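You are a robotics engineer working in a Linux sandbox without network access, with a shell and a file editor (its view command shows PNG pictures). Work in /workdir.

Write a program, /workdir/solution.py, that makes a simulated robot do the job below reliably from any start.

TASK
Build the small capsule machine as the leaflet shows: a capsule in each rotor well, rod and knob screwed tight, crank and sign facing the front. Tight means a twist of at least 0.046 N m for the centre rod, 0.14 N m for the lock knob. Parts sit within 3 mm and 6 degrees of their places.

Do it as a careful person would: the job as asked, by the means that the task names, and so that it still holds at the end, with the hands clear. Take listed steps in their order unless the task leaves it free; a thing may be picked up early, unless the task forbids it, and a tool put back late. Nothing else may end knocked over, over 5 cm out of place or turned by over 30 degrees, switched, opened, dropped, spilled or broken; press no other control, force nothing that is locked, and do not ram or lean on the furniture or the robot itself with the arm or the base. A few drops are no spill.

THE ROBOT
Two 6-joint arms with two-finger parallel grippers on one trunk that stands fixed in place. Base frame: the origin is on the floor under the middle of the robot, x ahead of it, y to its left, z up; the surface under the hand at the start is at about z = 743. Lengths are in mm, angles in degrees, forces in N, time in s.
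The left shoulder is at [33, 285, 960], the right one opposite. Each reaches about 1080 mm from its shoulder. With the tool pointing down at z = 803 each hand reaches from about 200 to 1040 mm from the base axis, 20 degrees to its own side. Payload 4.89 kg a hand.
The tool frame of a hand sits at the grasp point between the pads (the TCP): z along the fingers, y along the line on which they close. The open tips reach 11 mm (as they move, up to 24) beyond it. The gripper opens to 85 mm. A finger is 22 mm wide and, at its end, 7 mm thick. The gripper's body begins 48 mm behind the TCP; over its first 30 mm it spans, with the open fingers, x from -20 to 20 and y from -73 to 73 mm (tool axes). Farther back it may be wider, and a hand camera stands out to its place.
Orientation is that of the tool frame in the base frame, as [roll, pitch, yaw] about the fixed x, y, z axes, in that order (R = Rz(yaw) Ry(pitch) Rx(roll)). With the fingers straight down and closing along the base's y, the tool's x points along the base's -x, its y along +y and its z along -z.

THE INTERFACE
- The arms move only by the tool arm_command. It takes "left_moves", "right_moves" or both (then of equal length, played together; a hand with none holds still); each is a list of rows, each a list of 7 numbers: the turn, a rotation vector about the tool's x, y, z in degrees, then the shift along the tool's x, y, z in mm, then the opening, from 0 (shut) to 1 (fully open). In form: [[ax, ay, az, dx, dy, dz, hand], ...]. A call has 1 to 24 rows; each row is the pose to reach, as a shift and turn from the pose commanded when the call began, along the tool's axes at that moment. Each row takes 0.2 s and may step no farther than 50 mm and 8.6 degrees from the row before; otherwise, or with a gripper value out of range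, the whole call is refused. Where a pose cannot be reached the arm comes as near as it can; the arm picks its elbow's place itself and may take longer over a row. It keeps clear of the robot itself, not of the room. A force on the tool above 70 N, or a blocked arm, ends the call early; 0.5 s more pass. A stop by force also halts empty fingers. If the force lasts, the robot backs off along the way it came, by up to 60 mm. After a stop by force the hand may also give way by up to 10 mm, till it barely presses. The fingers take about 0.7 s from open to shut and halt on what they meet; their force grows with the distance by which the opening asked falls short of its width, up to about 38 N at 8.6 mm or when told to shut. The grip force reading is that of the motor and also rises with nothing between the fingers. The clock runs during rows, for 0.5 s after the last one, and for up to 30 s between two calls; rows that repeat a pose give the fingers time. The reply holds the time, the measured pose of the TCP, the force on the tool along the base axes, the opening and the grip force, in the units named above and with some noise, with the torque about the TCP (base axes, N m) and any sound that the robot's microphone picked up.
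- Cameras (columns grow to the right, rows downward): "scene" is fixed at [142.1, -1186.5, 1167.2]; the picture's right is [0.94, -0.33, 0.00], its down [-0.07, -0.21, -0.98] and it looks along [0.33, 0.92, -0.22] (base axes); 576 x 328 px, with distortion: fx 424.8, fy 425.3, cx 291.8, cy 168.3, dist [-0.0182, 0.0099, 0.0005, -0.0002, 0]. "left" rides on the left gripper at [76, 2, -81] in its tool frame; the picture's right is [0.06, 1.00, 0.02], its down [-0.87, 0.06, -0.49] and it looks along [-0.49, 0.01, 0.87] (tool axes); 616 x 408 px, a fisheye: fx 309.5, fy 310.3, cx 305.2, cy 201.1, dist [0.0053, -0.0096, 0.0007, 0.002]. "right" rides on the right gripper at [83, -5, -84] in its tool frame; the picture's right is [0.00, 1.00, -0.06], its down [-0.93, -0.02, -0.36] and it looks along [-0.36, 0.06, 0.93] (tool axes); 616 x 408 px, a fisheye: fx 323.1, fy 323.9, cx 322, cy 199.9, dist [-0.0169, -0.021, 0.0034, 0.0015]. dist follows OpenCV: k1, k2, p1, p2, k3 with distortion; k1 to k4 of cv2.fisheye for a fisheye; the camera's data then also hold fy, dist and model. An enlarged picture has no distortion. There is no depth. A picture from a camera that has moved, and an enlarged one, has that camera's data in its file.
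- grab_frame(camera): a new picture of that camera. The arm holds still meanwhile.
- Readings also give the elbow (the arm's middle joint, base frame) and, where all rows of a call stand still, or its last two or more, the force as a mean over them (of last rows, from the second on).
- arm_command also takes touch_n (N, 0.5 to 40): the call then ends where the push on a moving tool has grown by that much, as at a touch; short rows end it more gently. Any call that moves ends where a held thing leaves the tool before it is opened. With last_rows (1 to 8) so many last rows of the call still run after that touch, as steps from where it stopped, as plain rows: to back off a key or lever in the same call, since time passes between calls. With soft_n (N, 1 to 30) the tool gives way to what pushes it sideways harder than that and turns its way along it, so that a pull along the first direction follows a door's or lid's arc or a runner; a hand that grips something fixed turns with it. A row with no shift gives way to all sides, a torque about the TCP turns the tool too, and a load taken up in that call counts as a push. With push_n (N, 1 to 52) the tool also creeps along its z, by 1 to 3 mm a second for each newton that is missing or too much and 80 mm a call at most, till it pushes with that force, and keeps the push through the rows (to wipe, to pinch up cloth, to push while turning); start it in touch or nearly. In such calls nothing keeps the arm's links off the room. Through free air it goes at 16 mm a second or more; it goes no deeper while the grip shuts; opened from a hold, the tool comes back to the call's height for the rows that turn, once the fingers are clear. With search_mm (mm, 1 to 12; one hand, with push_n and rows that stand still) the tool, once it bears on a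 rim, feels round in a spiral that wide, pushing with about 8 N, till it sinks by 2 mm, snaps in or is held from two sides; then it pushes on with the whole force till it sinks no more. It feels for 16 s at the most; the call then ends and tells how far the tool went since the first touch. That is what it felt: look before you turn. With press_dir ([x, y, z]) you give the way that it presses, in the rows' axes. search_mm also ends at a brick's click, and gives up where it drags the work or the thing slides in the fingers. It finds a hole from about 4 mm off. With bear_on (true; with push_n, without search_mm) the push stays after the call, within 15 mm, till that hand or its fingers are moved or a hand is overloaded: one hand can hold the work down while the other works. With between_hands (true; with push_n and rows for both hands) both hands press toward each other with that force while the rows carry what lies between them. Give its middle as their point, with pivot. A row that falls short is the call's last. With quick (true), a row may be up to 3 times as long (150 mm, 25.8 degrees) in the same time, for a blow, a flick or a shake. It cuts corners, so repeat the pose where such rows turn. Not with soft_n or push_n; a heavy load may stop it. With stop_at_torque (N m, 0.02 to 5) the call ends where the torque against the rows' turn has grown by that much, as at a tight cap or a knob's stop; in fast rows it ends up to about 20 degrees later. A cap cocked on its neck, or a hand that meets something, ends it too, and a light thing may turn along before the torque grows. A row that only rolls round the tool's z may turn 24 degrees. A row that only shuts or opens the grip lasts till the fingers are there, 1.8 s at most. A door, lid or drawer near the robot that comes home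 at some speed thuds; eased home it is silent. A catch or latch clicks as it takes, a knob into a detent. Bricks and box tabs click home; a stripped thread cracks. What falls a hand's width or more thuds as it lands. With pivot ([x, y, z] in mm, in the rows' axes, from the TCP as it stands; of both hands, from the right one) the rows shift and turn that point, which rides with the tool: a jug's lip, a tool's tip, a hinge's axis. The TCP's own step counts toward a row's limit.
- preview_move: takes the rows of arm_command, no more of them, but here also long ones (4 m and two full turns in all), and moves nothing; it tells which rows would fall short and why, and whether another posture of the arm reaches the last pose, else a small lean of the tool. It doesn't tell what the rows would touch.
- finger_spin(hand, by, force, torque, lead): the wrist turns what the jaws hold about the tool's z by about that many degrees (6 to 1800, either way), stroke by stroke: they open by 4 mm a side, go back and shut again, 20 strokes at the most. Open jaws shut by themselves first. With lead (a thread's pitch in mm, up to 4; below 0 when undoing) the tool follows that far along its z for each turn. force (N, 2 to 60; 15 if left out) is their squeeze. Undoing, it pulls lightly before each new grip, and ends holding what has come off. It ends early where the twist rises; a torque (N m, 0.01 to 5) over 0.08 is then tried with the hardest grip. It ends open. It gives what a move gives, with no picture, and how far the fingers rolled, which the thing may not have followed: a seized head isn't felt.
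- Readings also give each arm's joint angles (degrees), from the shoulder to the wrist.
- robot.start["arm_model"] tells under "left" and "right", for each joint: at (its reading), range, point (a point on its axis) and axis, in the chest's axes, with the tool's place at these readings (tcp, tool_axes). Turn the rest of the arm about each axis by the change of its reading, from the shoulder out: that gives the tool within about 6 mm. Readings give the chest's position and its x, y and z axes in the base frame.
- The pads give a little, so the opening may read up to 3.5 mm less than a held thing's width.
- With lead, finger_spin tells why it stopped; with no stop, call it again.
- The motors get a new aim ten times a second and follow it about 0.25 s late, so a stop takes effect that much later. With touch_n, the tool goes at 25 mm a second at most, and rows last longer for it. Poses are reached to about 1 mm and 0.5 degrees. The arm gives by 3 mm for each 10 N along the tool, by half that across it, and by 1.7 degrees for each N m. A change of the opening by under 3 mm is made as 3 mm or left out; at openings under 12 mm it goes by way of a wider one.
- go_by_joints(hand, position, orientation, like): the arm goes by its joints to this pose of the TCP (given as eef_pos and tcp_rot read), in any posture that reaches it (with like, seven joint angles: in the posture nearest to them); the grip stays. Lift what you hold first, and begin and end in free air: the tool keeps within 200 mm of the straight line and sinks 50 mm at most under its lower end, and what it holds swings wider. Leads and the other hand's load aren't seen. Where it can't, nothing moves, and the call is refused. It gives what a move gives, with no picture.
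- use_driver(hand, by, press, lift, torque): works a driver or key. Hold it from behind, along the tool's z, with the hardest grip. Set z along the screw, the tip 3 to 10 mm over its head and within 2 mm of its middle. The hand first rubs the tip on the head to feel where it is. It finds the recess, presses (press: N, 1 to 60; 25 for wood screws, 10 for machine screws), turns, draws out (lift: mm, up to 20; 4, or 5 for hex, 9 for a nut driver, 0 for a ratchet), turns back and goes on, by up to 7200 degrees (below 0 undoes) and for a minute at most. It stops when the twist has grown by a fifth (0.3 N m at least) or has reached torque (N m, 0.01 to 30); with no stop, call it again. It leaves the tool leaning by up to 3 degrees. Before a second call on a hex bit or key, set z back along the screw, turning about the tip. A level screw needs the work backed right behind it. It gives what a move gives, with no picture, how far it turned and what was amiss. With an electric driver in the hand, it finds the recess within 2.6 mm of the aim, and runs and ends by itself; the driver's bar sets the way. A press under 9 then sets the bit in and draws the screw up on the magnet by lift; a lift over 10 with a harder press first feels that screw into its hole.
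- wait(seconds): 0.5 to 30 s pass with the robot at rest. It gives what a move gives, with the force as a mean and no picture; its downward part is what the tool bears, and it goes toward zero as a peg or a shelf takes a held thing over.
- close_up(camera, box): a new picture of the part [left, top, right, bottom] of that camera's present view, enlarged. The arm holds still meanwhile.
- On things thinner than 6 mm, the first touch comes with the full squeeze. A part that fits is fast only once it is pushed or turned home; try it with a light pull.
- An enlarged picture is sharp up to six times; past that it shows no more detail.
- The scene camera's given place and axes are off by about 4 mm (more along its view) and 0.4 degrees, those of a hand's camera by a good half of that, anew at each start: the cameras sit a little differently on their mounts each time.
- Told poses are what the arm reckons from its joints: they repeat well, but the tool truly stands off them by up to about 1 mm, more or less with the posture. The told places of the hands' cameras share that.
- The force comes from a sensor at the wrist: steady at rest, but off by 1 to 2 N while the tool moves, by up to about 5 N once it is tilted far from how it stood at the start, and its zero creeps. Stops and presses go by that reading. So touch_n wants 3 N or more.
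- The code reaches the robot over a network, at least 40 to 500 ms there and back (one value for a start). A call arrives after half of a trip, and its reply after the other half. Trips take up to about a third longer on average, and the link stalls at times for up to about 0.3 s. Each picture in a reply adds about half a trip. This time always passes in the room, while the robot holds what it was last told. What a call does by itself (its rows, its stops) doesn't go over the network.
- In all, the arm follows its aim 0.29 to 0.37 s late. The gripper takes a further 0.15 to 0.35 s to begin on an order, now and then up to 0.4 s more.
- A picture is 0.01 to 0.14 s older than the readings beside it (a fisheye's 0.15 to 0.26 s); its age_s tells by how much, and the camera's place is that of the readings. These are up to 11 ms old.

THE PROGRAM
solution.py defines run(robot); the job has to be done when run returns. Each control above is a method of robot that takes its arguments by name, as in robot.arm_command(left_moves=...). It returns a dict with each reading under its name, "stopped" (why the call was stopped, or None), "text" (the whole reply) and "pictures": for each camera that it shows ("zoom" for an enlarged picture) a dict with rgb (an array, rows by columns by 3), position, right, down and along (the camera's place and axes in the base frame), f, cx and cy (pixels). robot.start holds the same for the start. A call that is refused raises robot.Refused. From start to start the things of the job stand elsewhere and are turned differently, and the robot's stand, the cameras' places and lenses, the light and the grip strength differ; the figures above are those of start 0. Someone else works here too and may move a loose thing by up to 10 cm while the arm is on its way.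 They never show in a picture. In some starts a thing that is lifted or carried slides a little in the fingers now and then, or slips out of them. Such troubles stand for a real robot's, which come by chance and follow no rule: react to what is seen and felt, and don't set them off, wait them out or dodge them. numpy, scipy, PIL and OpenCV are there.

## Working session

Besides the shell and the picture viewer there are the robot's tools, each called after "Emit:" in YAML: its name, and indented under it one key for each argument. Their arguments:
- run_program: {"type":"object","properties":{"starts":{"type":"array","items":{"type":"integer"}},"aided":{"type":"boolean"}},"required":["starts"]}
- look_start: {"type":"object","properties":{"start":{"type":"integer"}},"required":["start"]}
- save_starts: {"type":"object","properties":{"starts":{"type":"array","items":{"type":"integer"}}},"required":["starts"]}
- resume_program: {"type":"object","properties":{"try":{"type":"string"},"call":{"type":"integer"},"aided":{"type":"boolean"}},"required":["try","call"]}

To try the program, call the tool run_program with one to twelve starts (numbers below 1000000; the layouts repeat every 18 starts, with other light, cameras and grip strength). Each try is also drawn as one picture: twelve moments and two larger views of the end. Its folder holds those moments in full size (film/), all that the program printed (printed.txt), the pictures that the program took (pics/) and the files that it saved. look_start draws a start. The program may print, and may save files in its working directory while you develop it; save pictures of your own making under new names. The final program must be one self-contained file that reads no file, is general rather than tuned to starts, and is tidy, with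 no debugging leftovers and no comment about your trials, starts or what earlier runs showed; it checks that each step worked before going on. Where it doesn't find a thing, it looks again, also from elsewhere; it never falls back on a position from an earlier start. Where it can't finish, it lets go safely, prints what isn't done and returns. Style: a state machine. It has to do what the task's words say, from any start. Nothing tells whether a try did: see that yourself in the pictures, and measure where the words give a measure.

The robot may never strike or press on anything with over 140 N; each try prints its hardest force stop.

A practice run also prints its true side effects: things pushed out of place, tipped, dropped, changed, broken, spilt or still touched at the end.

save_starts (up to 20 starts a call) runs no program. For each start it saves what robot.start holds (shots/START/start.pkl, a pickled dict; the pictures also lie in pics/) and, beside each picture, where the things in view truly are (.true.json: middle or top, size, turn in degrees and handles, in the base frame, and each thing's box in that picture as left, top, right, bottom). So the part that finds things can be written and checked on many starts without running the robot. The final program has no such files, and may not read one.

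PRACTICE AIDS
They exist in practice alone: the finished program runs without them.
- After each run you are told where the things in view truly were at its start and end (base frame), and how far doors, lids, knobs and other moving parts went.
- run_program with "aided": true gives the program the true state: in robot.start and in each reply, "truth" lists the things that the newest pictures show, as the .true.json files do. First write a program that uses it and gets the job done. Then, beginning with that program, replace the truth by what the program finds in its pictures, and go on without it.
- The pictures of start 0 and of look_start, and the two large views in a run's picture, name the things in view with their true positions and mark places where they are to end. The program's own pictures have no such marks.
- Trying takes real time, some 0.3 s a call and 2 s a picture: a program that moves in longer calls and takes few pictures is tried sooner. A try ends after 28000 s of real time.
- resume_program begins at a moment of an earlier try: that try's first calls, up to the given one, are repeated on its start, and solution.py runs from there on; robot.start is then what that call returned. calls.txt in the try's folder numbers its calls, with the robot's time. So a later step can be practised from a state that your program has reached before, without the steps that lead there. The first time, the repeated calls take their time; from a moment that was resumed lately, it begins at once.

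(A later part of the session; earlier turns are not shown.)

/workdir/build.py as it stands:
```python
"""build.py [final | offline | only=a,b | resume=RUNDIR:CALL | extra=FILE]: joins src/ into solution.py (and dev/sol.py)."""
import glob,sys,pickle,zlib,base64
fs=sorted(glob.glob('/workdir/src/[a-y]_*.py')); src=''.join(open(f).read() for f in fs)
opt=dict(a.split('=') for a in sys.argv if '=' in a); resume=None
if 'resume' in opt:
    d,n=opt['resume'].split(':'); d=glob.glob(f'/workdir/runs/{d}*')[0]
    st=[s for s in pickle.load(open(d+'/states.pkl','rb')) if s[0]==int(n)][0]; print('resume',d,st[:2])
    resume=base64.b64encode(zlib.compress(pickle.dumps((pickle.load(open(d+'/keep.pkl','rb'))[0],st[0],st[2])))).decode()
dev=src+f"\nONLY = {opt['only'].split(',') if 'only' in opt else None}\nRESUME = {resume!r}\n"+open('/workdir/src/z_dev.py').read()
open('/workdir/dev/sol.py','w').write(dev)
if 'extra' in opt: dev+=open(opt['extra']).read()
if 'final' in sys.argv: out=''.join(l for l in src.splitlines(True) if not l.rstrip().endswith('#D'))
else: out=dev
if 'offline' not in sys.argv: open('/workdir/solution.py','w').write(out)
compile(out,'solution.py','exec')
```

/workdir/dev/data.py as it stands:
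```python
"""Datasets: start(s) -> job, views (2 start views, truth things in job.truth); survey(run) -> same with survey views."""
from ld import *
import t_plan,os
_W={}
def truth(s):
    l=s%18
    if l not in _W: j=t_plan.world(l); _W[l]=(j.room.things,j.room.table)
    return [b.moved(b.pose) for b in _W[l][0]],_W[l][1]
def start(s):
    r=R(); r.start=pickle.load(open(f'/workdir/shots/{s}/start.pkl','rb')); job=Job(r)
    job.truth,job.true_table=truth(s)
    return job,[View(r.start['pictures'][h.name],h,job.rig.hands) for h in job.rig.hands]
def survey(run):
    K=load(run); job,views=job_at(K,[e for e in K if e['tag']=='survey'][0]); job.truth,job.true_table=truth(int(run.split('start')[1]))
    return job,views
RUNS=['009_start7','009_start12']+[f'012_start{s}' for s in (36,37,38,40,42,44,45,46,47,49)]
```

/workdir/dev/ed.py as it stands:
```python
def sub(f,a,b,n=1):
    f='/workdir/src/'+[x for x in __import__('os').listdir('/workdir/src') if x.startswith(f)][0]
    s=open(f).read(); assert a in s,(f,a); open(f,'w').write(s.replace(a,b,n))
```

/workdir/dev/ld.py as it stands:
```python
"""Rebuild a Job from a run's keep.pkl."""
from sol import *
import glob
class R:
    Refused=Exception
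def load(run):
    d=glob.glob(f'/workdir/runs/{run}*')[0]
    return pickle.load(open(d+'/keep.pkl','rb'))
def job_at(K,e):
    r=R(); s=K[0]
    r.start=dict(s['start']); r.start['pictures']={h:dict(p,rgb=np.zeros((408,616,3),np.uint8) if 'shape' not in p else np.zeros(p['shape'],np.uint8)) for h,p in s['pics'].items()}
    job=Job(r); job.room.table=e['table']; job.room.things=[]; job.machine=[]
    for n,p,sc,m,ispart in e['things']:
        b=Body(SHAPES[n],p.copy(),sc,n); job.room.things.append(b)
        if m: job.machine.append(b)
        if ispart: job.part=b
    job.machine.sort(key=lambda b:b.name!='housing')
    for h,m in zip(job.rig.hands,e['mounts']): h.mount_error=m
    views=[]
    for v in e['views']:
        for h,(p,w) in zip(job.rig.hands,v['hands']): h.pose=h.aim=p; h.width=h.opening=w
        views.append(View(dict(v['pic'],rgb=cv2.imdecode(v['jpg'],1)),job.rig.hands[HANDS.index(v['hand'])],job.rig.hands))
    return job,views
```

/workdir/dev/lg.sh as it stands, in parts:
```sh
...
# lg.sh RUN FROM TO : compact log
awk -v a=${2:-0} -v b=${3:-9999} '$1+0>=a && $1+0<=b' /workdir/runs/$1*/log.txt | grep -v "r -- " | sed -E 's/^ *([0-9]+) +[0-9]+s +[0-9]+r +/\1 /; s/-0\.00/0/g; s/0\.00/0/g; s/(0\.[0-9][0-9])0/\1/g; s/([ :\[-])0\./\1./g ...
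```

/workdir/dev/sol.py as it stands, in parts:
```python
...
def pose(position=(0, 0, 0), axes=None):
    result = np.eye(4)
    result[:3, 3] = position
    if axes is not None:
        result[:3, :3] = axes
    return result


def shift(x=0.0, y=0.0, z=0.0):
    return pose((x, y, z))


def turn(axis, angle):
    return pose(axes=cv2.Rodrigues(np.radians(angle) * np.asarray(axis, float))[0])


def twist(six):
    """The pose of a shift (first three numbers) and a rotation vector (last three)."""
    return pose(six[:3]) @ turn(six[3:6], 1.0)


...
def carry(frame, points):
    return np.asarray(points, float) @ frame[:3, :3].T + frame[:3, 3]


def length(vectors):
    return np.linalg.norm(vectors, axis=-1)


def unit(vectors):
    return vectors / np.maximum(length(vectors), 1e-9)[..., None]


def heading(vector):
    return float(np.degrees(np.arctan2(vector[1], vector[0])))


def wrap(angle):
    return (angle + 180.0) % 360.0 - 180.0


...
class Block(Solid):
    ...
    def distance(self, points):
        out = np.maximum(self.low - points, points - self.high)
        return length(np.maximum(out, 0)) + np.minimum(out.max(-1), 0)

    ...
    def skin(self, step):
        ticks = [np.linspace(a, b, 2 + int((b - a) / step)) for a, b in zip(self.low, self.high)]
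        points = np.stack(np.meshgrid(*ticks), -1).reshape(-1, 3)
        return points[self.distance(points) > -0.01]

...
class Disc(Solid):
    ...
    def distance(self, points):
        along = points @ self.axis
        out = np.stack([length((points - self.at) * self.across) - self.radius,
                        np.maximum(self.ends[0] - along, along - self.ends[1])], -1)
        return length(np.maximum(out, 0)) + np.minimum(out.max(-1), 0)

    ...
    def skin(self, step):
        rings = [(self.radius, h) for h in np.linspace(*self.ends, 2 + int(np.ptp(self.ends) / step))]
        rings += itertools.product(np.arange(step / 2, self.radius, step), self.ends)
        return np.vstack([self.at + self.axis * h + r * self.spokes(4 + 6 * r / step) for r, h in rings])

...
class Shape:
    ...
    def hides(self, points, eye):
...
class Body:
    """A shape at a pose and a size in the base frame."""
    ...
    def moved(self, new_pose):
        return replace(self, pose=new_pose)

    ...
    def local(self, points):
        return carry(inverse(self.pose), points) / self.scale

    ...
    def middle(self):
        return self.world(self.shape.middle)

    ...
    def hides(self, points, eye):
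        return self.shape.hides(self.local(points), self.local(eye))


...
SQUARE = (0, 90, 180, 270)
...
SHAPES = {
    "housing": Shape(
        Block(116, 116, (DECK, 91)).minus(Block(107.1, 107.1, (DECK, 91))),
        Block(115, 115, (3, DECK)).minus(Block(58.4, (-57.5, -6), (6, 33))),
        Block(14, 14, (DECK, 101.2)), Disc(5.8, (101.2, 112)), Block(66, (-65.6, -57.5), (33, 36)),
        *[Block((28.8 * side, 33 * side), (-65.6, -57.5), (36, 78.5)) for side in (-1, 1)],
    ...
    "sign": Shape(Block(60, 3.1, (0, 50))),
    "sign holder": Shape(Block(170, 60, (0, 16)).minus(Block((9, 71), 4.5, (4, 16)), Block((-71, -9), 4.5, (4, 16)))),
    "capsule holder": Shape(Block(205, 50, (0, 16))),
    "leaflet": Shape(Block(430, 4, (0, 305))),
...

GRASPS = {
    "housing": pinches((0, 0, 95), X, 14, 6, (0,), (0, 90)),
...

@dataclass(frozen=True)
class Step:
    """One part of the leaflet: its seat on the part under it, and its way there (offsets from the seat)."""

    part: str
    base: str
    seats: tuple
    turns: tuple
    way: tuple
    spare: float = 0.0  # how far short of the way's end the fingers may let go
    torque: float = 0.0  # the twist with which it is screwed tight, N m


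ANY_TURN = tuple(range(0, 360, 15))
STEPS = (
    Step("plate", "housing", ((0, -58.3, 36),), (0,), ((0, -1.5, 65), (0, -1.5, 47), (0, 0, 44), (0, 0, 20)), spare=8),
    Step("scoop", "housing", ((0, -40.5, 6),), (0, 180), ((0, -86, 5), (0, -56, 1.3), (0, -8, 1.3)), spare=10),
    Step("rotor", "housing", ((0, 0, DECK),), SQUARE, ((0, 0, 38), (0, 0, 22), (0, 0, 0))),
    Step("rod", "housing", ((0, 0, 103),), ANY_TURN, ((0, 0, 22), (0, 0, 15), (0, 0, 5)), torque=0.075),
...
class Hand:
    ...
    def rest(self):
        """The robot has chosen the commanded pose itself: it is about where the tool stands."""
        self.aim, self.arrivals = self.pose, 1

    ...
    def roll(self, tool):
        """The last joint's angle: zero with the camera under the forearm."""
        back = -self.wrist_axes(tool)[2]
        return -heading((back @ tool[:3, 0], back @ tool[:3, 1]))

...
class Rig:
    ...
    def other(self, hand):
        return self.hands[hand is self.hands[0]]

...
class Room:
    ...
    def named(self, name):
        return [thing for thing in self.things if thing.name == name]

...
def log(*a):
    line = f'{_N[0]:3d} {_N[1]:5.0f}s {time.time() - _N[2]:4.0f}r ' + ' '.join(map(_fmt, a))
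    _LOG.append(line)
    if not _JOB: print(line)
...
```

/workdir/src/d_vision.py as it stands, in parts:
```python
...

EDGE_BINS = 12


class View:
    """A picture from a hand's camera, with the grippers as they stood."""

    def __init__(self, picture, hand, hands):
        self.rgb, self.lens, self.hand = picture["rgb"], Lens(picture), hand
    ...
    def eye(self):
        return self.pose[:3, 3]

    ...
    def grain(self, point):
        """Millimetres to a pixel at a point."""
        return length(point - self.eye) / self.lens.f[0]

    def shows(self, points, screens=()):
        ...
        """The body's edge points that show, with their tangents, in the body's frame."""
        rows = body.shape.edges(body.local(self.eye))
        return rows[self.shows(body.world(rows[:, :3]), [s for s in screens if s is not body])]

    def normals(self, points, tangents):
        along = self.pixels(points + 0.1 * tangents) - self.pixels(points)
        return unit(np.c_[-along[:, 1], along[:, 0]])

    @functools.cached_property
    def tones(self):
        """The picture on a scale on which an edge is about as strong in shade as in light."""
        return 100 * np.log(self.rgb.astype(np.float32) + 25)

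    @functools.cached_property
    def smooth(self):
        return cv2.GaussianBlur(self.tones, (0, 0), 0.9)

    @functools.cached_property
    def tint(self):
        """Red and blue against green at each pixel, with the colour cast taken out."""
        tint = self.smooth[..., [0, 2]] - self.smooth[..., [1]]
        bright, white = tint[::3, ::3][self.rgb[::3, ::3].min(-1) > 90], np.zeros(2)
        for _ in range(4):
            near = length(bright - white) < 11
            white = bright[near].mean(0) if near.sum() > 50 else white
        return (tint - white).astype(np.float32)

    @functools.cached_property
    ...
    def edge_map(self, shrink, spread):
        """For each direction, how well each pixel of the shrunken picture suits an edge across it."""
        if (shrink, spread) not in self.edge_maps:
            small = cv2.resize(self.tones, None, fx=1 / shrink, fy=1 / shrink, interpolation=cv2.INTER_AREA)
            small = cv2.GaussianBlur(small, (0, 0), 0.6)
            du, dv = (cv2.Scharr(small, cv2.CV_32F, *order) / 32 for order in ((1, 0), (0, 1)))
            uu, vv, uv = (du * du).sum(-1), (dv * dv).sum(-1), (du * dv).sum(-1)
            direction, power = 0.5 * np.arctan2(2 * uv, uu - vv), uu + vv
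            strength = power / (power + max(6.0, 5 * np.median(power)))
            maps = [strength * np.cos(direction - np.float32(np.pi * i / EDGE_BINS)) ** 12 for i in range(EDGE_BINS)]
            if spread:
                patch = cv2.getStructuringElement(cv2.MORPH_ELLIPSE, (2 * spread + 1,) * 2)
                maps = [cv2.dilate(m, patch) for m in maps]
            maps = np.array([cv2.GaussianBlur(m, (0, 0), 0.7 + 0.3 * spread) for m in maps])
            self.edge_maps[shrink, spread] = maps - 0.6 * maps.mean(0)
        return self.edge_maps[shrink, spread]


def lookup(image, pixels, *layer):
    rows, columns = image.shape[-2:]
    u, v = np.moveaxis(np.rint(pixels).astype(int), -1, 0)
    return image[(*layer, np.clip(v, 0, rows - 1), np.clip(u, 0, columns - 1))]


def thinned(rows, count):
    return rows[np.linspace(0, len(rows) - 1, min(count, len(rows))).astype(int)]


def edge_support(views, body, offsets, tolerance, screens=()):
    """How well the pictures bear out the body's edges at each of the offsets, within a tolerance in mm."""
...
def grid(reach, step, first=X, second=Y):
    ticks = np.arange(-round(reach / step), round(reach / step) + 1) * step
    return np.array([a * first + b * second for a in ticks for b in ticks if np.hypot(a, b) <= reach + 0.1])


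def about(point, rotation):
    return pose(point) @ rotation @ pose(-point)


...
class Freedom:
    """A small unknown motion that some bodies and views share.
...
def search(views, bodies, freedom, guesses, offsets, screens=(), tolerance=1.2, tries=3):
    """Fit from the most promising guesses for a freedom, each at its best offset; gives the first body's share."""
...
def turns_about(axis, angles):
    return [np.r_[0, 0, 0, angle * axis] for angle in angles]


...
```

View /workdir/pics/m.png

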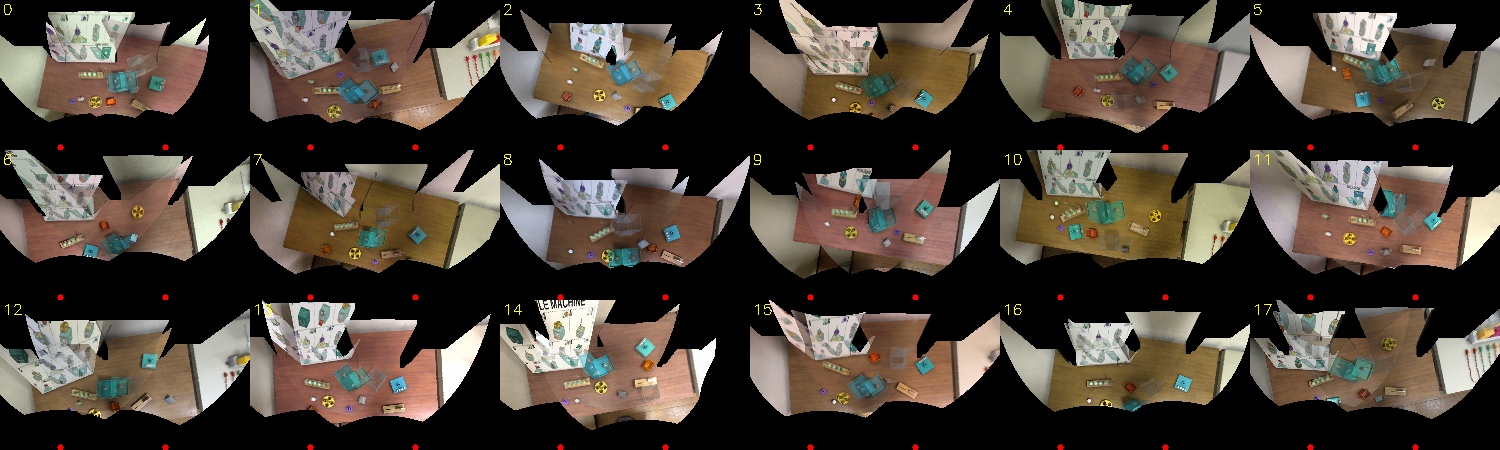

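```bash
cd /workdir && cat > src/e_find.py <<'EOF'


# ---------------------------------------------------------------- finding things on the table

CELL = 2.5
LAYER = 4.0
SKY = 1e5 * Z


def likeness(view, colour):
    """How much each pixel looks like a colour."""
    strength, hue = cv2.cartToPolar(view.tint[..., 0], view.tint[..., 1], angleInDegrees=True)
    return (np.clip(3 - 2 * np.abs(wrap(hue - colour.hue)) / colour.leeway, 0, 1)
            * np.clip(1 + np.minimum(strength - colour.least, colour.most - strength) / 8, 0, 1))


class Chart:
    """Several views laid onto level planes over a part of the table."""

    def __init__(self, views, table, low, high):
        self.views, self.table, self.layers = views, table, {}
        ticks = [np.arange(a, b, CELL, dtype=np.float32) for a, b in zip(low[:2], high[:2])]
        self.cells = np.stack(np.meshgrid(*ticks, [table], indexing="ij"), -1)[:, :, 0]

    def laid(self, view, image, height):
        """The image on the plane at a height, and how much each cell of it counts."""
        cells = self.cells + height * Z
        pixels = view.pixels(cells).astype(np.float32)
        steepness = unit(view.eye - cells)[..., 2].astype(np.float32)
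        return (cv2.remap(image, pixels, None, cv2.INTER_LINEAR, borderMode=cv2.BORDER_REPLICATE),
                cv2.remap(view.clear, pixels, None, cv2.INTER_NEAREST) * steepness ** 6)

    def mean(self, laid):
        return sum(image * weight for image, weight in laid) / (0.05 + sum(weight for _, weight in laid))

    def layer(self, index):
        """The edges at one height, as complex numbers whose angle is twice that of the edge's normal."""
        if index not in self.layers:
            laid = []
            for view in self.views:
                image, weight = self.laid(view, view.smooth, index * LAYER)
                slope = (cv2.Scharr(image, cv2.CV_32F, 0, 1) + 1j * cv2.Scharr(image, cv2.CV_32F, 1, 0)) / 32
                edges = (slope ** 2).sum(-1)
                laid.append((edges / (np.abs(edges) + 25 + 4 * view.noise ** 2), weight))
            edges = self.mean(laid)
            self.layers[index] = [cv2.GaussianBlur(np.float32(half), (0, 0), 0.6) for half in (edges.real, edges.imag)]
        return self.layers[index]

    def colour(self, body):
        height, size = body.middle[2] - self.table, int(body.radius / CELL) + 1
        laid = [self.laid(view, likeness(view, COLOURS[body.name]), 1.3 * height) for view in self.views]
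        return cv2.blur(self.mean(laid), (size, size))

    def peaks(self, group, allowed, count):
        """The motions over the table that bring a group of bodies to its likeliest places."""
        centre, points, tangents = group[0].middle * (1, 1, 0) + self.table * Z, [], []
        for body in group:
            rows = body.shape.edges(body.local(SKY))
            world, along = body.world(rows[:, :3]), rows[:, 3:] @ body.pose[:3, :3].T
            hidden = [other.hides(world, SKY) for other in group] + [np.abs(along[:, 2]) > 0.95]
            hidden += [world[:, 2] > self.table + 30] * (body.name == "leaflet")
            points.append(world[~np.any(hidden, 0)] - centre)
            tangents.append(along[~np.any(hidden, 0)])
        rows = thinned(np.c_[np.vstack(points), np.vstack(tangents)], 120)
        reach = length(rows[:, :2]).max()
        pad, (height, width) = int(reach / CELL) + 2, allowed.shape
        levels = np.rint(rows[:, 2] / LAYER).astype(int)
        layers = {level: [np.pad(half, pad) for half in self.layer(level)] for level in set(levels)}
        best, best_angle = np.zeros((2, height, width), np.float32)
        for angle in np.arange(0, 360, np.degrees(1.6 * CELL / reach)):
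            score, turned = np.zeros((height, width), np.float32), carry(turn(Z, angle), rows.reshape(-1, 2, 3))
            for (point, tangent), level in zip(turned, levels):
                i, j = pad + np.rint(point[:2] / CELL).astype(int)
                normal = 2 * np.radians(heading(tangent) + 90)
                for half, factor in zip(layers[level], (np.cos(normal), np.sin(normal))):
                    cv2.scaleAdd(half[i:i + height, j:j + width], factor / len(rows), score, score)
            best_angle[score > best], best = angle, np.maximum(best, score)
        best = best * allowed * (0.15 + self.colour(group[0]) if group[0].name in COLOURS else 1)
        motions = []
        while len(motions) < count and best.max() > 0:
            cell = np.unravel_index(best.argmax(), best.shape)
            motions.append(pose(self.cells[cell]) @ turn(Z, best_angle[cell]) @ pose(-centre))
            best[length(self.cells - self.cells[cell]) < 20] = 0
        return motions


def table_borders(views, table):
    """The far and the side edges of the table, where the wood ends: rows of an outward normal and a distance."""
    chart = Chart(views, table, (330, -1200), (1400, 1200))
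    steps, wood = [], []
    for view in views:
        tint, weight = chart.laid(view, view.tint, 0)
        seen = np.float32(cv2.erode(weight, np.ones((7, 7))) > 0.003)
        typical = np.median(tint[(weight > 0.3) & (length(tint) > 15) & (tint[..., 0] > 0)], 0)
        share = cv2.GaussianBlur(np.clip(tint @ typical / (typical @ typical), 0, 1), (0, 0), 1)
        steps.append((-np.dstack(np.gradient(share)), seen[..., None]))
        wood.append((length(tint - typical) < 0.35 * length(typical), seen))
    steps, wood, cells = (a[::2, ::2] for a in (chart.mean(steps), chart.mean(wood), chart.cells))

    def border(angle):
        normal = turn(Z, angle)[:3, 0]
        bins = np.rint(cells @ normal / 5 + 400).astype(int).ravel()
        step = np.convolve(np.bincount(bins, (steps @ normal[:2]).ravel()), (1, 2, 2, 2, 1), "same")
        beyond = np.roll(np.cumsum(np.bincount(bins, wood.ravel())[::-1])[::-1], -3)
        score = step - beyond / 15
        return score.max(), np.r_[normal, 5 * (score.argmax() - 400)]

    outlines = [[border(angle + side) for side in (0, 90, -90)] for angle in range(-40, 41)]
    return np.array([row for _, row in max(outlines, key=lambda sides: sum(score for score, _ in sides))])


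def resting(body, tilt, table):
    """The body lying on the table with a tilt about its x."""
    body = body.moved(turn(X, tilt))
    return body.moved(shift(z=table - body.skin[:, 2].min()) @ body.pose)


def colour_share(views, body, screens):
    """The share of the body's skin that shows its colour."""
    samples = [[0.0]]
    for view in views:
        points = thinned(body.skin, 400)
        points = points[view.shows(points, [body, *screens])]
        samples.append(lookup(likeness(view, COLOURS[body.name]), view.pixels(points)))
    return float(np.concatenate(samples).mean())


def nearest_views(views, body, count):
    usable = [view for view in views if view.shows(thinned(body.skin, 30)).mean() > 0.5]
    return sorted(usable, key=lambda view: view.grain(body.middle))[:count]


def settle(views, group, screens, reach=5.0, tolerance=2.0):
    """Fit a group that stands on something, also turned the other ways that look alike; gives its share found."""
    body = group[0]
    freedom = Freedom(dict.fromkeys(group, pose(body.pose[:3, 3] if body.name == "housing" else body.middle)),
                      (reach, reach, 0.5, 0, 0, 500))
    step = np.degrees(1.2 * tolerance / body.radius)
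    angles = [way + nudge * step for way in LOOK_ALIKE.get(body.name, (0,)) for nudge in (-2, -1, 0, 1, 2)]
    return search(views, group, freedom, turns_about(Z, angles), grid(reach, tolerance / 1.3), screens, tolerance,
                  tries=1 + len(angles) // 4)
EOF
cd dev; python3 - <<'EOF'
from ed import sub
sub('b_','''GRASPS = {''','''
@dataclass(frozen=True)
class Colour:
    """A range of hues and strengths of View.tint."""

    hue: float
    leeway: float
    least: float
    most: float


TEAL = Colour(178, 25, 35, 200)
COLOURS = {"housing": TEAL, "cover": TEAL, "scoop": Colour(-52, 25, 55, 200), "rotor": Colour(-84, 12, 50, 200),
           "guard": Colour(68, 25, 30, 200), "capsule": Colour(-130, 35, 15, 70), "knob": Colour(0, 180, 0, 12),
           "plate": Colour(0, 180, 0, 22)}
LOOK_ALIKE = {"housing": SQUARE, "cover": SQUARE, "plate": SQUARE}

GRASPS = {''')
sub('d_','''    @functools.cached_property
    def tones(self):''','''    @functools.cached_property
    def clear(self):
        """One at the pixels that lie in the lens's circle and show no gripper, zero elsewhere."""
        mask = np.zeros(self.rgb.shape[:2], np.float32)
        cv2.circle(mask, tuple(map(int, self.lens.centre)), int(0.49 * self.lens.size[0]), 1, -1)
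        for screen in self.screens:
            for solid in screen.shape.solids:
                cv2.fillConvexPoly(mask, cv2.convexHull(np.int32(self.pixels(screen.world(solid.skin(20))))), 0)
        return cv2.erode(mask, np.ones((9, 9)), borderValue=0)

    @functools.cached_property
    def tones(self):''')
EOF
cd ..; python3 build.py offline; cd dev; cat > t5.py <<'EOF'
from data import *
for l in range(18):
    o=[]
    for s in (l,l+18):
        job,views=start(s); B=table_borders(views,743); o.append(f'{heading(B[0]):4.0f} {B[:,3]}')
    for r in RUNS:
        if int(r.split('start')[1])%18==l:
            job,views=survey(r); B=table_borders(views[:4],743); o.append(f'{heading(B[0]):4.0f} {B[:,3]}')
    print(l,*o)
cv2.imwrite('/workdir/pics/m.png',np.hstack([v.rgb*(.5+.5*v.clear[...,None])+100*(1-v.clear[...,None])*np.array([0,0,1]) for v in views])[...,::-1])
EOF
time python3 t5.py
```

```text
0  -12 [1030.  690.  540.]  -11 [1015.  685.  610.]  -11 [1035.  690.  615.]
1   12 [1010.  585. 1000.]   12 [1025.  580.  710.]   12 [1060.  575.  715.]
2  -16 [1055.  765.  495.]  -15 [1050.  760.  520.]  -14 [1050.  745.  535.]
3   -8 [990. 545. 730.]   -7 [985. 545. 745.]
4  -11 [1050.  645.  660.]  -11 [1050.  645.  665.]  -11 [1050.  645.  660.]
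5  -11 [1070.  580.  715.]  -10 [1070.  570.  730.]
6    9 [1005.  590.  710.]    9 [1000.  590.  695.]    9 [1005.  590.  700.]
7  -15 [1055.  755.  520.]  -14 [1055.  755.  550.]  -15 [1055.  755.  520.]
8   -9 [1035.  595.  685.]   -9 [1045.  605.  700.]   -9 [1040.  595.  690.]
9   -9 [1175.  645.  645.]   -9 [1195.  645.  640.]   -9 [1185.  640.  630.]
10   -9 [1155.  860.  445.]   -9 [1150.  860.  450.]   -9 [1165.  865.  455.]
11   -9 [1125.  635.  675.]   -9 [1115.  635.  665.]   -9 [1115.  635.  675.]
12   11 [1135.  525.  755.]   11 [965. 540. 760.]    8 [1115.  560. 1225.]
13    3 [1035.  675.  670.]    3 [910. 675. 615.]    3 [1045.  670.  625.]
14   10 [1105.  555.  775.]   10 [1115.  545.  730.]
15    3 [1075.  555.  750.]    3 [1225.  555.  760.]
16   -8 [1025.  580.  715.]   -8 [1025.  585.  725.]
17   12 [1130.  590.  725.]   12 [1270.  585.  770.][ WARN:0@30.302] global loadsave.cpp:1063 imwrite_ Unsupported depth image for selected encoder is fallbacked to CV_8U.

real	0m30.750s
user	0m29.127s
sys	0m1.316s
```

```bash
cd /workdir && cat >> src/e_find.py <<'EOF'


class Finder:
    """Finds the things on the table in a set of views."""

    def __init__(self, views, room):
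        self.views, self.room = views, room
        back, left, right = room.borders
        corners = [back[:3] * (back[3] - depth) + side[:3] * side[3] for depth in (0, 800) for side in (left, right)]
        self.chart = Chart(views, room.table, np.min(corners, 0), np.max(corners, 0))

    def free_cells(self):
        cells = self.chart.cells
        allowed = (cells @ self.room.borders[:, :3].T < self.room.borders[:, 3] - 10).all(-1)
        for thing in self.room.things:
            local = thing.local(cells + (thing.middle[2] - self.room.table) * Z * (thing.name != "leaflet"))
            if thing.name == "leaflet":
                allowed &= (np.abs(local[..., 0]) > thing.shape.high[0]) | (local[..., 1] < 0)
            elif "holder" not in thing.name:
                allowed &= ((local < thing.shape.low) | (local > thing.shape.high)).any(-1)
        return allowed

    def merit(self, group):
        """Fit the group where it is supposed to be; gives how well the pictures bear it out."""
        body, screens = group[0], self.room.things
        views = nearest_views(self.views, body, 4)
        share = settle(views, group, screens)
        return share * (min(1.0, 0.5 + colour_share(views, body, screens)) if body.name in COLOURS else 1)

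    def in_holders(self, body):
        holder, places = HOLDERS.get(body.name, ("", ()))
        return [body.moved(thing.pose @ pose(np.array(place) * thing.scale))
                for thing in self.room.named(holder) for place in places]

    def lying(self, body, count):
        rests = [resting(body, tilt, self.room.table) for tilt in TILTS.get(body.name, (0,))]
        return [rest.moved(motion @ rest.pose) for rest in rests
                for motion in self.chart.peaks([rest], self.free_cells(), count)]

    def find(self, name, count=1):
        """The likeliest bodies of a kind, with their merits."""
        model, chosen = Body(SHAPES[name], np.eye(4), self.room.scale, name), []
        rated = [(self.merit([body]), body) for body in self.in_holders(model) + self.lying(model, count + 2)]
        log('find', name, [round(m, 2) for m, _ in rated])  #D
        for merit, body in sorted(rated, key=lambda entry: -entry[0]):
            if len(chosen) < count and all(length(body.middle - other.middle) > 20 for _, other in chosen):
                chosen.append((merit, body))
        return chosen

    def leaflet(self):
        model, rated = resting(Body(SHAPES["leaflet"], np.eye(4), 1.0, "leaflet"), -25, self.room.table), []
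        for motion in self.chart.peaks([model], self.free_cells(), 12):
            body = model.moved(motion @ model.pose)
            if body.pose[0, 1] < 0:
                body.pose = about(body.pose[:3, 3], turn(Z, 180)) @ body.pose
            freedom = Freedom({body: pose(body.pose[:3, 3])}, (30, 30, 3, 0, 0, 5, 0.1))
            guesses = [np.r_[np.zeros(6), growth] for growth in np.arange(-0.1, 0.07, 0.02)]
            offsets = np.outer(np.arange(-40, 41, 4), body.pose[:3, 0])
            rated.append((search(self.views, [body], freedom, guesses, offsets, (), 6.0, tries=1), body))
        log('leaflet', [round(m, 2) for m, _ in rated])  #D
        return max(rated, key=lambda entry: entry[0])
EOF
cd dev; python3 - <<'EOF'
from ed import sub
sub('b_','''LOOK_ALIKE =''','''TILTS = {"plate": (53,), "rod": (90,), "sign": (90,)}
HOLDERS = {"capsule": ("capsule holder", [(37.5 * i, 0, 8) for i in range(-2, 3)]),
           "rod": ("capsule holder", [(-80, 0, 4), (80, 0, 4)]), "sign": ("sign holder", [(-42, 0, 4), (42, 0, 4)])}
LOOK_ALIKE =''')
EOF
cd ..; python3 build.py offline; cd dev; cat > t6.py <<'EOF'
from data import *
import sys,sol
if '-v' not in sys.argv: sol.log=lambda *a:None
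for r in [a for a in sys.argv[1:] if a!='-v'] or RUNS:
    job,views=survey(r); room=job.room; t=time.time()
    room.borders=table_borders(views,743)
    line=[l for l in open(glob.glob(f'/workdir/runs/{r}*')[0]+'/log.txt') if ' calib ' in l][0].split(' calib ')[1]
    n=[float(x) for x in line.translate(str.maketrans('[]()','    ')).split()]
    room.scale,room.table=n[1],n[4]
    if r=='009_start7': room.scale,room.table=.922,737.5
    for v in views: v.pose=v.pose@twist(np.array(n[5:11] if v.hand.name=='left' else n[11:17]))
    F=Finder(views,room); out=[]
    def rep(m,b):
        T=[x for x in job.truth if x.name==b.name]; room.things.append(b)
        if not T: out.append(f'{b.name[:3]} {m:.2f}?'); return
        x=min(T,key=lambda x:length(x.middle-b.middle)); sym={'housing':360,'cover':360,'plate':360,'leaflet':360,'rotor':90,'hopper':90,'knob':1,'guard':1,'rod':1,'capsule':1}.get(b.name,180)
        da=(heading(b.pose[:3,0])-heading(x.pose[:3,0])+sym/2)%sym-sym/2; d=length(x.middle-b.middle)
        out.append(f'{b.name[:3]} {m:.2f}'[:4]+f'{m:.2f}'[1:]+(f'!({d:.0f},{da:.0f})' if d>4 or abs(da)>4 else ''))
    rep(*F.leaflet())
    for name in ('housing','cover','rotor','scoop','guard','capsule holder','sign holder','capsule','rod','sign','knob','hopper','plate'):
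        for m,b in F.find(name,4 if name=='capsule' else 1): rep(m,b)
    print(r[4:],room.borders[:,3],' '.join(out),f'{time.time()-t:.0f}s',flush=True)
for l in (0,1,2):
    T,_=truth(l); H=[b for b in T if b.name=='capsule holder'][0]; S=[b for b in T if b.name=='sign holder'][0]
    if '-v' in sys.argv: print(H.scale,[H.local(b.pose[:3,3]) for b in T if b.name in('rod','capsule')],[S.local(b.pose[:3,3]) for b in T if b.name=='sign'],[t['size'] for t in t_plan.tab.truth(l) if 'holder' in t['name']])
EOF
python3 t6.py 012_start37 -v
```

```text
  0     0s   18r leaflet (0.680 0.680 0.730 0.350 0.690 0.720 0.680 0.740 0.540 0.340 0.710 0.330)
  0     0s   28r find housing (0.730 0.460 0.290)
  0     0s   32r find cover (0.780 0.510 0.460)
  0     0s   34r find rotor (0.750 0.340 0.310)
  0     0s   36r find scoop (0.760 0.440 0.500)
  0     0s   37r find guard (0.750 0.160 0.300)
  0     0s   40r find capsule holder (0.770 0.650 0.560)
  0     0s   42r find sign holder (0.800 0.660 0.650)
  0     0s   44r find capsule (0.220 0.810 0.810 0.710 0.180 1.000 0.770 0.600 0.710 0.210 0.390)
  0     0s   45r find rod (0.700 0.330 0.730 0.580 0.510)
  0     0s   46r find sign (0.430 0.710 0.570 0.720 0.760)
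  0     0s   47r find knob (0.860 0.480 0.450)
  0     0s   50r find hopper (0.540 0.260 0.240)
  0     0s   53r find plate (0.930 0.400 0.560)
start37 [1060.  575. 1050.] lea .74!(1106,-97) hou .73 cov .78 rot .75 sco .76 gua .75 cap .77 sig .80 cap .00 cap .81 cap .81 cap .77!(9,-0) rod .73!(153,0) sig .76!(467,-11) kno .86 hop .54 pla .93!(5,-1) 53s
0.9224137931034483 [array([44.46, -0.31,  8.09]), array([ 5.44, -0.99,  8.09]), array([-32.52,  -0.57,   8.09]), array([-70.46,  -1.23,   8.09]), array([82.4 ,  0.35,  4.56])] [array([42.22, -0.15,  3.6 ])] [[189.0, 46.0, 15.0], [157.0, 55.0, 15.0]]
0.9827586206896551 [array([-31.54,   0.55,   8.25]), array([44.78,  0.24,  8.25]), array([6.12, 0.91, 8.25]), array([-115.77,   72.24,    0.11]), array([82.44,  0.6 ,  3.94])] [array([42.51,  0.03,  4.37])] [[167.0, 59.0, 16.0]]
0.9482758620689655 [array([ -94.85, -119.31,    0.33]), array([43.89, -0.84,  8.76]), array([ 6.09, -0.85,  8.76]), array([-32.12,   0.11,   8.76]), array([81.69, -0.84,  4.44])] [array([41.46,  0.5 ,  4.09])] [[194.0, 47.0, 15.0], [161.0, 57.0, 15.0]]
```

```bash
cd /workdir/dev; python3 - <<'EOF'
from ed import sub
sub('b_','''[(37.5 * i, 0, 8) for i in range(-2, 3)]''','''[(way * x, 0, 8) for x in (44, 6, -32, -70) for way in (1, -1)]''')
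sub('b_','[(-80, 0, 4), (80, 0, 4)]','[(-82, 0, 4), (82, 0, 4)]')
sub('e_','''        share = settle(views, group, screens)
        return share * (''','''        settle(views, group, screens)
        support = edge_support(views, body, np.zeros((1, 3)), 1.5, screens)[0]
        return support * (''')
sub('e_','''            rated.append((search(self.views, [body], freedom, guesses, offsets, (), 6.0, tries=1), body))
''','''            if colour_share(self.views, body, TEAL) > 0.01:
                search(self.views, [body], freedom, guesses, offsets, (), 6.0, tries=1)
                rated.append((edge_support(self.views, body, np.zeros((1, 3)), 3)[0], body))
''')
sub('e_','def colour_share(views, body, screens):\n    """The share of the body\'s skin that shows its colour."""','def colour_share(views, body, colour, screens=()):\n    """The share of the body\'s skin that shows a colour."""')
sub('e_','likeness(view, COLOURS[body.name]), view.pixels','likeness(view, colour), view.pixels')
sub('e_','''        return support * (min(1.0, 0.5 + colour_share(views, body, screens)) if body.name in COLOURS else 1)''','''        colour = COLOURS.get(body.name)
        return support * (min(1.0, 0.3 + 1.5 * colour_share(views, body, colour, screens)) if colour else 1)''')
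sub('e_','def likeness(','@functools.lru_cache(maxsize=16)\ndef likeness(')
sub('e_','''        cells = self.cells + height * Z
        pixels = view.pixels(cells).astype(np.float32)
        steepness = unit(view.eye - cells)[..., 2].astype(np.float32)
        return (cv2.remap(image, pixels, None, cv2.INTER_LINEAR, borderMode=cv2.BORDER_REPLICATE),
                cv2.remap(view.clear, pixels, None, cv2.INTER_NEAREST) * steepness ** 6)''','''        knots = self.cells[::4, ::4] + height * Z
        pixels, trust = (cv2.warpAffine(np.float32(values), 4 * np.eye(2, 3), self.cells.shape[1::-1],
                                        borderMode=cv2.BORDER_REPLICATE)
                         for values in (view.pixels(knots), unit(view.eye - knots)[..., 2] ** 6))
        return (cv2.remap(image, pixels, None, cv2.INTER_LINEAR, borderMode=cv2.BORDER_REPLICATE),
                cv2.remap(view.clear, pixels, None, cv2.INTER_NEAREST) * trust)''')
sub('e_','''                slope = (cv2.Scharr(image, cv2.CV_32F, 0, 1) + 1j * cv2.Scharr(image, cv2.CV_32F, 1, 0)) / 32
                edges = (slope ** 2).sum(-1)
                laid.append((edges / (np.abs(edges) + 25 + 4 * view.noise ** 2), weight))
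            edges = self.mean(laid)
            self.layers[index] = [cv2.GaussianBlur(np.float32(half), (0, 0), 0.6) for half in (edges.real, edges.imag)]
''','''                yy, xx, xy = slope_products(image)
                laid.append((np.array([xx - yy, 2 * xy]) / (xx + yy + 25 + 4 * view.noise ** 2), weight))
            self.layers[index] = [cv2.GaussianBlur(half, (0, 0), 0.6) for half in self.mean(laid)]
''')
sub('e_','The edges at one height, as complex numbers whose angle is twice that of the edge\'s normal.','The edges at one height, as the cosine and the sine of twice their normal\'s angle.')
sub('d_','''            small = cv2.GaussianBlur(small, (0, 0), 0.6)
            du, dv = (cv2.Scharr(small, cv2.CV_32F, *order) / 32 for order in ((1, 0), (0, 1)))
            uu, vv, uv = (du * du).sum(-1), (dv * dv).sum(-1), (du * dv).sum(-1)
''','''            uu, vv, uv = slope_products(cv2.GaussianBlur(small, (0, 0), 0.6))
''')
sub('d_','''EDGE_BINS = 12
''','''EDGE_BINS = 12


def slope_products(image):
    du, dv = (cv2.Scharr(image, cv2.CV_32F, *order, scale=1 / 32) for order in ((1, 0), (0, 1)))
    return [cv2.transform(product, np.ones((1, 3))) for product in (du * du, dv * dv, du * dv)]
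''')
EOF
cd ..; python3 build.py offline; cd dev; sed -i "s/f'{b.name\[:3\]} {m:.2f}'\[:4\]+f'{m:.2f}'\[1:\]/b.name[0]+b.name[-1]+f'{100*m:.0f}'/" t6.py; export OMP_NUM_THREADS=1; (python3 t6.py 009_start7 009_start12 012_start{36,37,38,40} > /tmp/a.txt 2>&1 &  python3 t6.py 012_start{42,44,45,46,47,49} >/tmp/b.txt 2>&1; wait); cat /tmp/a.txt /tmp/b.txt
```

```text
start7 [1055.  760.  520.] lea 0.32? hg49 cr54 rr4!(348,44) sp18!(302,57) gd41 cr26!(424,1) sr44 ce6!(509,-0) ce5!(561,0) ce5!(404,-0) ce4!(430,0) rd26!(454,0) sn41!(98,90) kb13!(634,0) hr20!(97,2) pe40 33s
start12 [1120.  545. 1230.] lt59!(6,-0) hg52 cr57 rr52 sp53 gd49 cr60 sr51 ce55 ce44 ce44 ce42 rd30 sn55 kb38 hr34 pe52 38s
start36 [1035.  690.  615.] lt62!(9,-0) hg53 cr60 rr52 sp52 gd50 cr57 sr53 ce45 ce44 ce44 ce30!(11,-0) rd27 sn51!(445,32) kb58 hr50 pe24!(673,-171) 37s
start37 [1060.  575. 1050.] lt56 hg49 cr55 rr57 sp50 gd46 cr62 sr55 ce67 ce47!(9,0) ce45 ce44 rd32!(153,0) sn60!(467,-11) kb56 hr41 pe66!(5,-1) 41s
start38 [1055.  745.  535.] lea 0.54? hg53 cr57 rr57 sp50 gd50 cr47 sr52 ce60 ce60 ce54 ce45!(8,0) rd23 sn60!(693,-15) kb65 hr34 pe53!(12,-0) 37s
start40 [1050.  645.  665.] lea 0.56? hg55 cr60 rr56 sp51 gd56 cr54 sr56 ce55 ce53 ce52 ce48 rd21 sn52!(472,9) kb59 hr37 pe53 34s
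start42 [1005.  590.  700.] lt54 hg48 cr54 rr49!(2,4) sp49 gd44 cr60 sr57 ce44 ce43 ce36 ce29!(8,0) rd56!(548,-0) sn54!(570,3) kb56 hr34 pe67!(10,-1) 36s
start44 [1040.  595.  695.] lt55!(4,0) hg45!(3,89) cr61 rr56 sp44 gd48 cr52 sig 0.52? ce54 ce53 ce52 ce51 rd31 sn48!(96,89) kb57 hr42 pe56 37s
start45 [1185.  640.  635.] lea 0.58? hg53!(7,-91) cr57 rr61 sp49 gd52 cr58 sr53 ce56 ce55 ce53 ce46 rd31!(132,-0) sn56!(673,3) kb62 hr40 pe60!(7,-0) 36s
start46 [1165.  865.  495.] lea 0.68? hg56 cr61 rr55 sp57 gd55 cr52 sr54 ce58 ce57 ce49!(8,-0) ce45!(9,-0) rd33!(524,0) sn54!(637,48) kb60 hr34 pe54 37s
start47 [1115.  635.  675.] lea 0.61? hg46!(4,90) cr61 rr59 sp54 gd53 cr57 sr49 ce55 ce43 ce41 ce40 rd29 sn51!(539,-2) kb59 hr45 pe62 35s
start49 [1040.  655.  635.] lea 0.58? hg51 cr58 rr58 sp50 gd53 cr57 sr55 ce49 ce48 ce46 ce46 rd30 sn61!(608,-16) kb57 hr43 pe58 32s
```

```bash
cd /workdir/dev; cat >> data.py <<'EOF'
def calibrated(r):
    job,views=survey(r); room=job.room
    room.borders=table_borders(views,743)
    line=[l for l in open(glob.glob(f'/workdir/runs/{r}*')[0]+'/log.txt') if ' calib ' in l][0].split(' calib ')[1]
    n=[float(x) for x in line.translate(str.maketrans('[]()','    ')).split()]
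    room.scale,room.table=n[1],n[4]
    for v in views: v.pose=v.pose@twist(np.array(n[5:11] if v.hand.name=='left' else n[11:17]))
    return job,views
def crop(v,b,half=45,size=250,others=()):
    c=v.pixels(b.middle); k=size/(2*half); M=np.array([[k,0,size/2-k*c[0]],[0,k,size/2-k*c[1]]])
    im=cv2.warpAffine(v.rgb,M,(size,size),flags=cv2.INTER_CUBIC)
    for x,col in [(b,(255,0,0))]+[(o,(0,255,0)) for o in others]:
        for u in v.pixels(x.world(v.edges(x)[::2,:3]))*k+M[:,2]: cv2.circle(im,tuple(int(a) for a in u),1,col,-1)
    return im
EOF
cat > t7.py <<'EOF'
from data import *
rows=[]
for s in (36,38,42,45):
    job,views=calibrated(f'012_start{s}'); b=[x for x in job.truth if x.name=='plate'][0]
    vs=nearest_views(views,b,6); print(resting(b,53,0).pose[2,3],b.pose[2,3]-job.room.table,[edge_support([v],b,np.zeros((1,3)),1.5).round(2)[0] for v in vs])
    rows.append(np.hstack([crop(v,b,size=220) for v in vs]))
cv2.imwrite('/workdir/pics/m.png',np.vstack(rows)[...,::-1])
EOF
python3 t7.py
```

```text
2.1140059231408403 2.9502120768677287 [np.float64(0.46), np.float64(0.5), np.float64(0.45), np.float64(0.41), np.float64(0.45), np.float64(0.27)]
2.1732771172475935 1.892741387434171 [np.float64(0.21), np.float64(0.16), np.float64(0.19), np.float64(0.14), np.float64(0.2), np.float64(0.19)]
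2.1337629878430917 2.851055180389949 [np.float64(0.25), np.float64(0.26), np.float64(0.22), np.float64(0.26), np.float64(0.15), np.float64(0.31)]
2.153520052545342 2.721898283911969 [np.float64(0.32), np.float64(0.27), np.float64(0.28), np.float64(0.23), np.float64(0.29), np.float64(0.24)]
```

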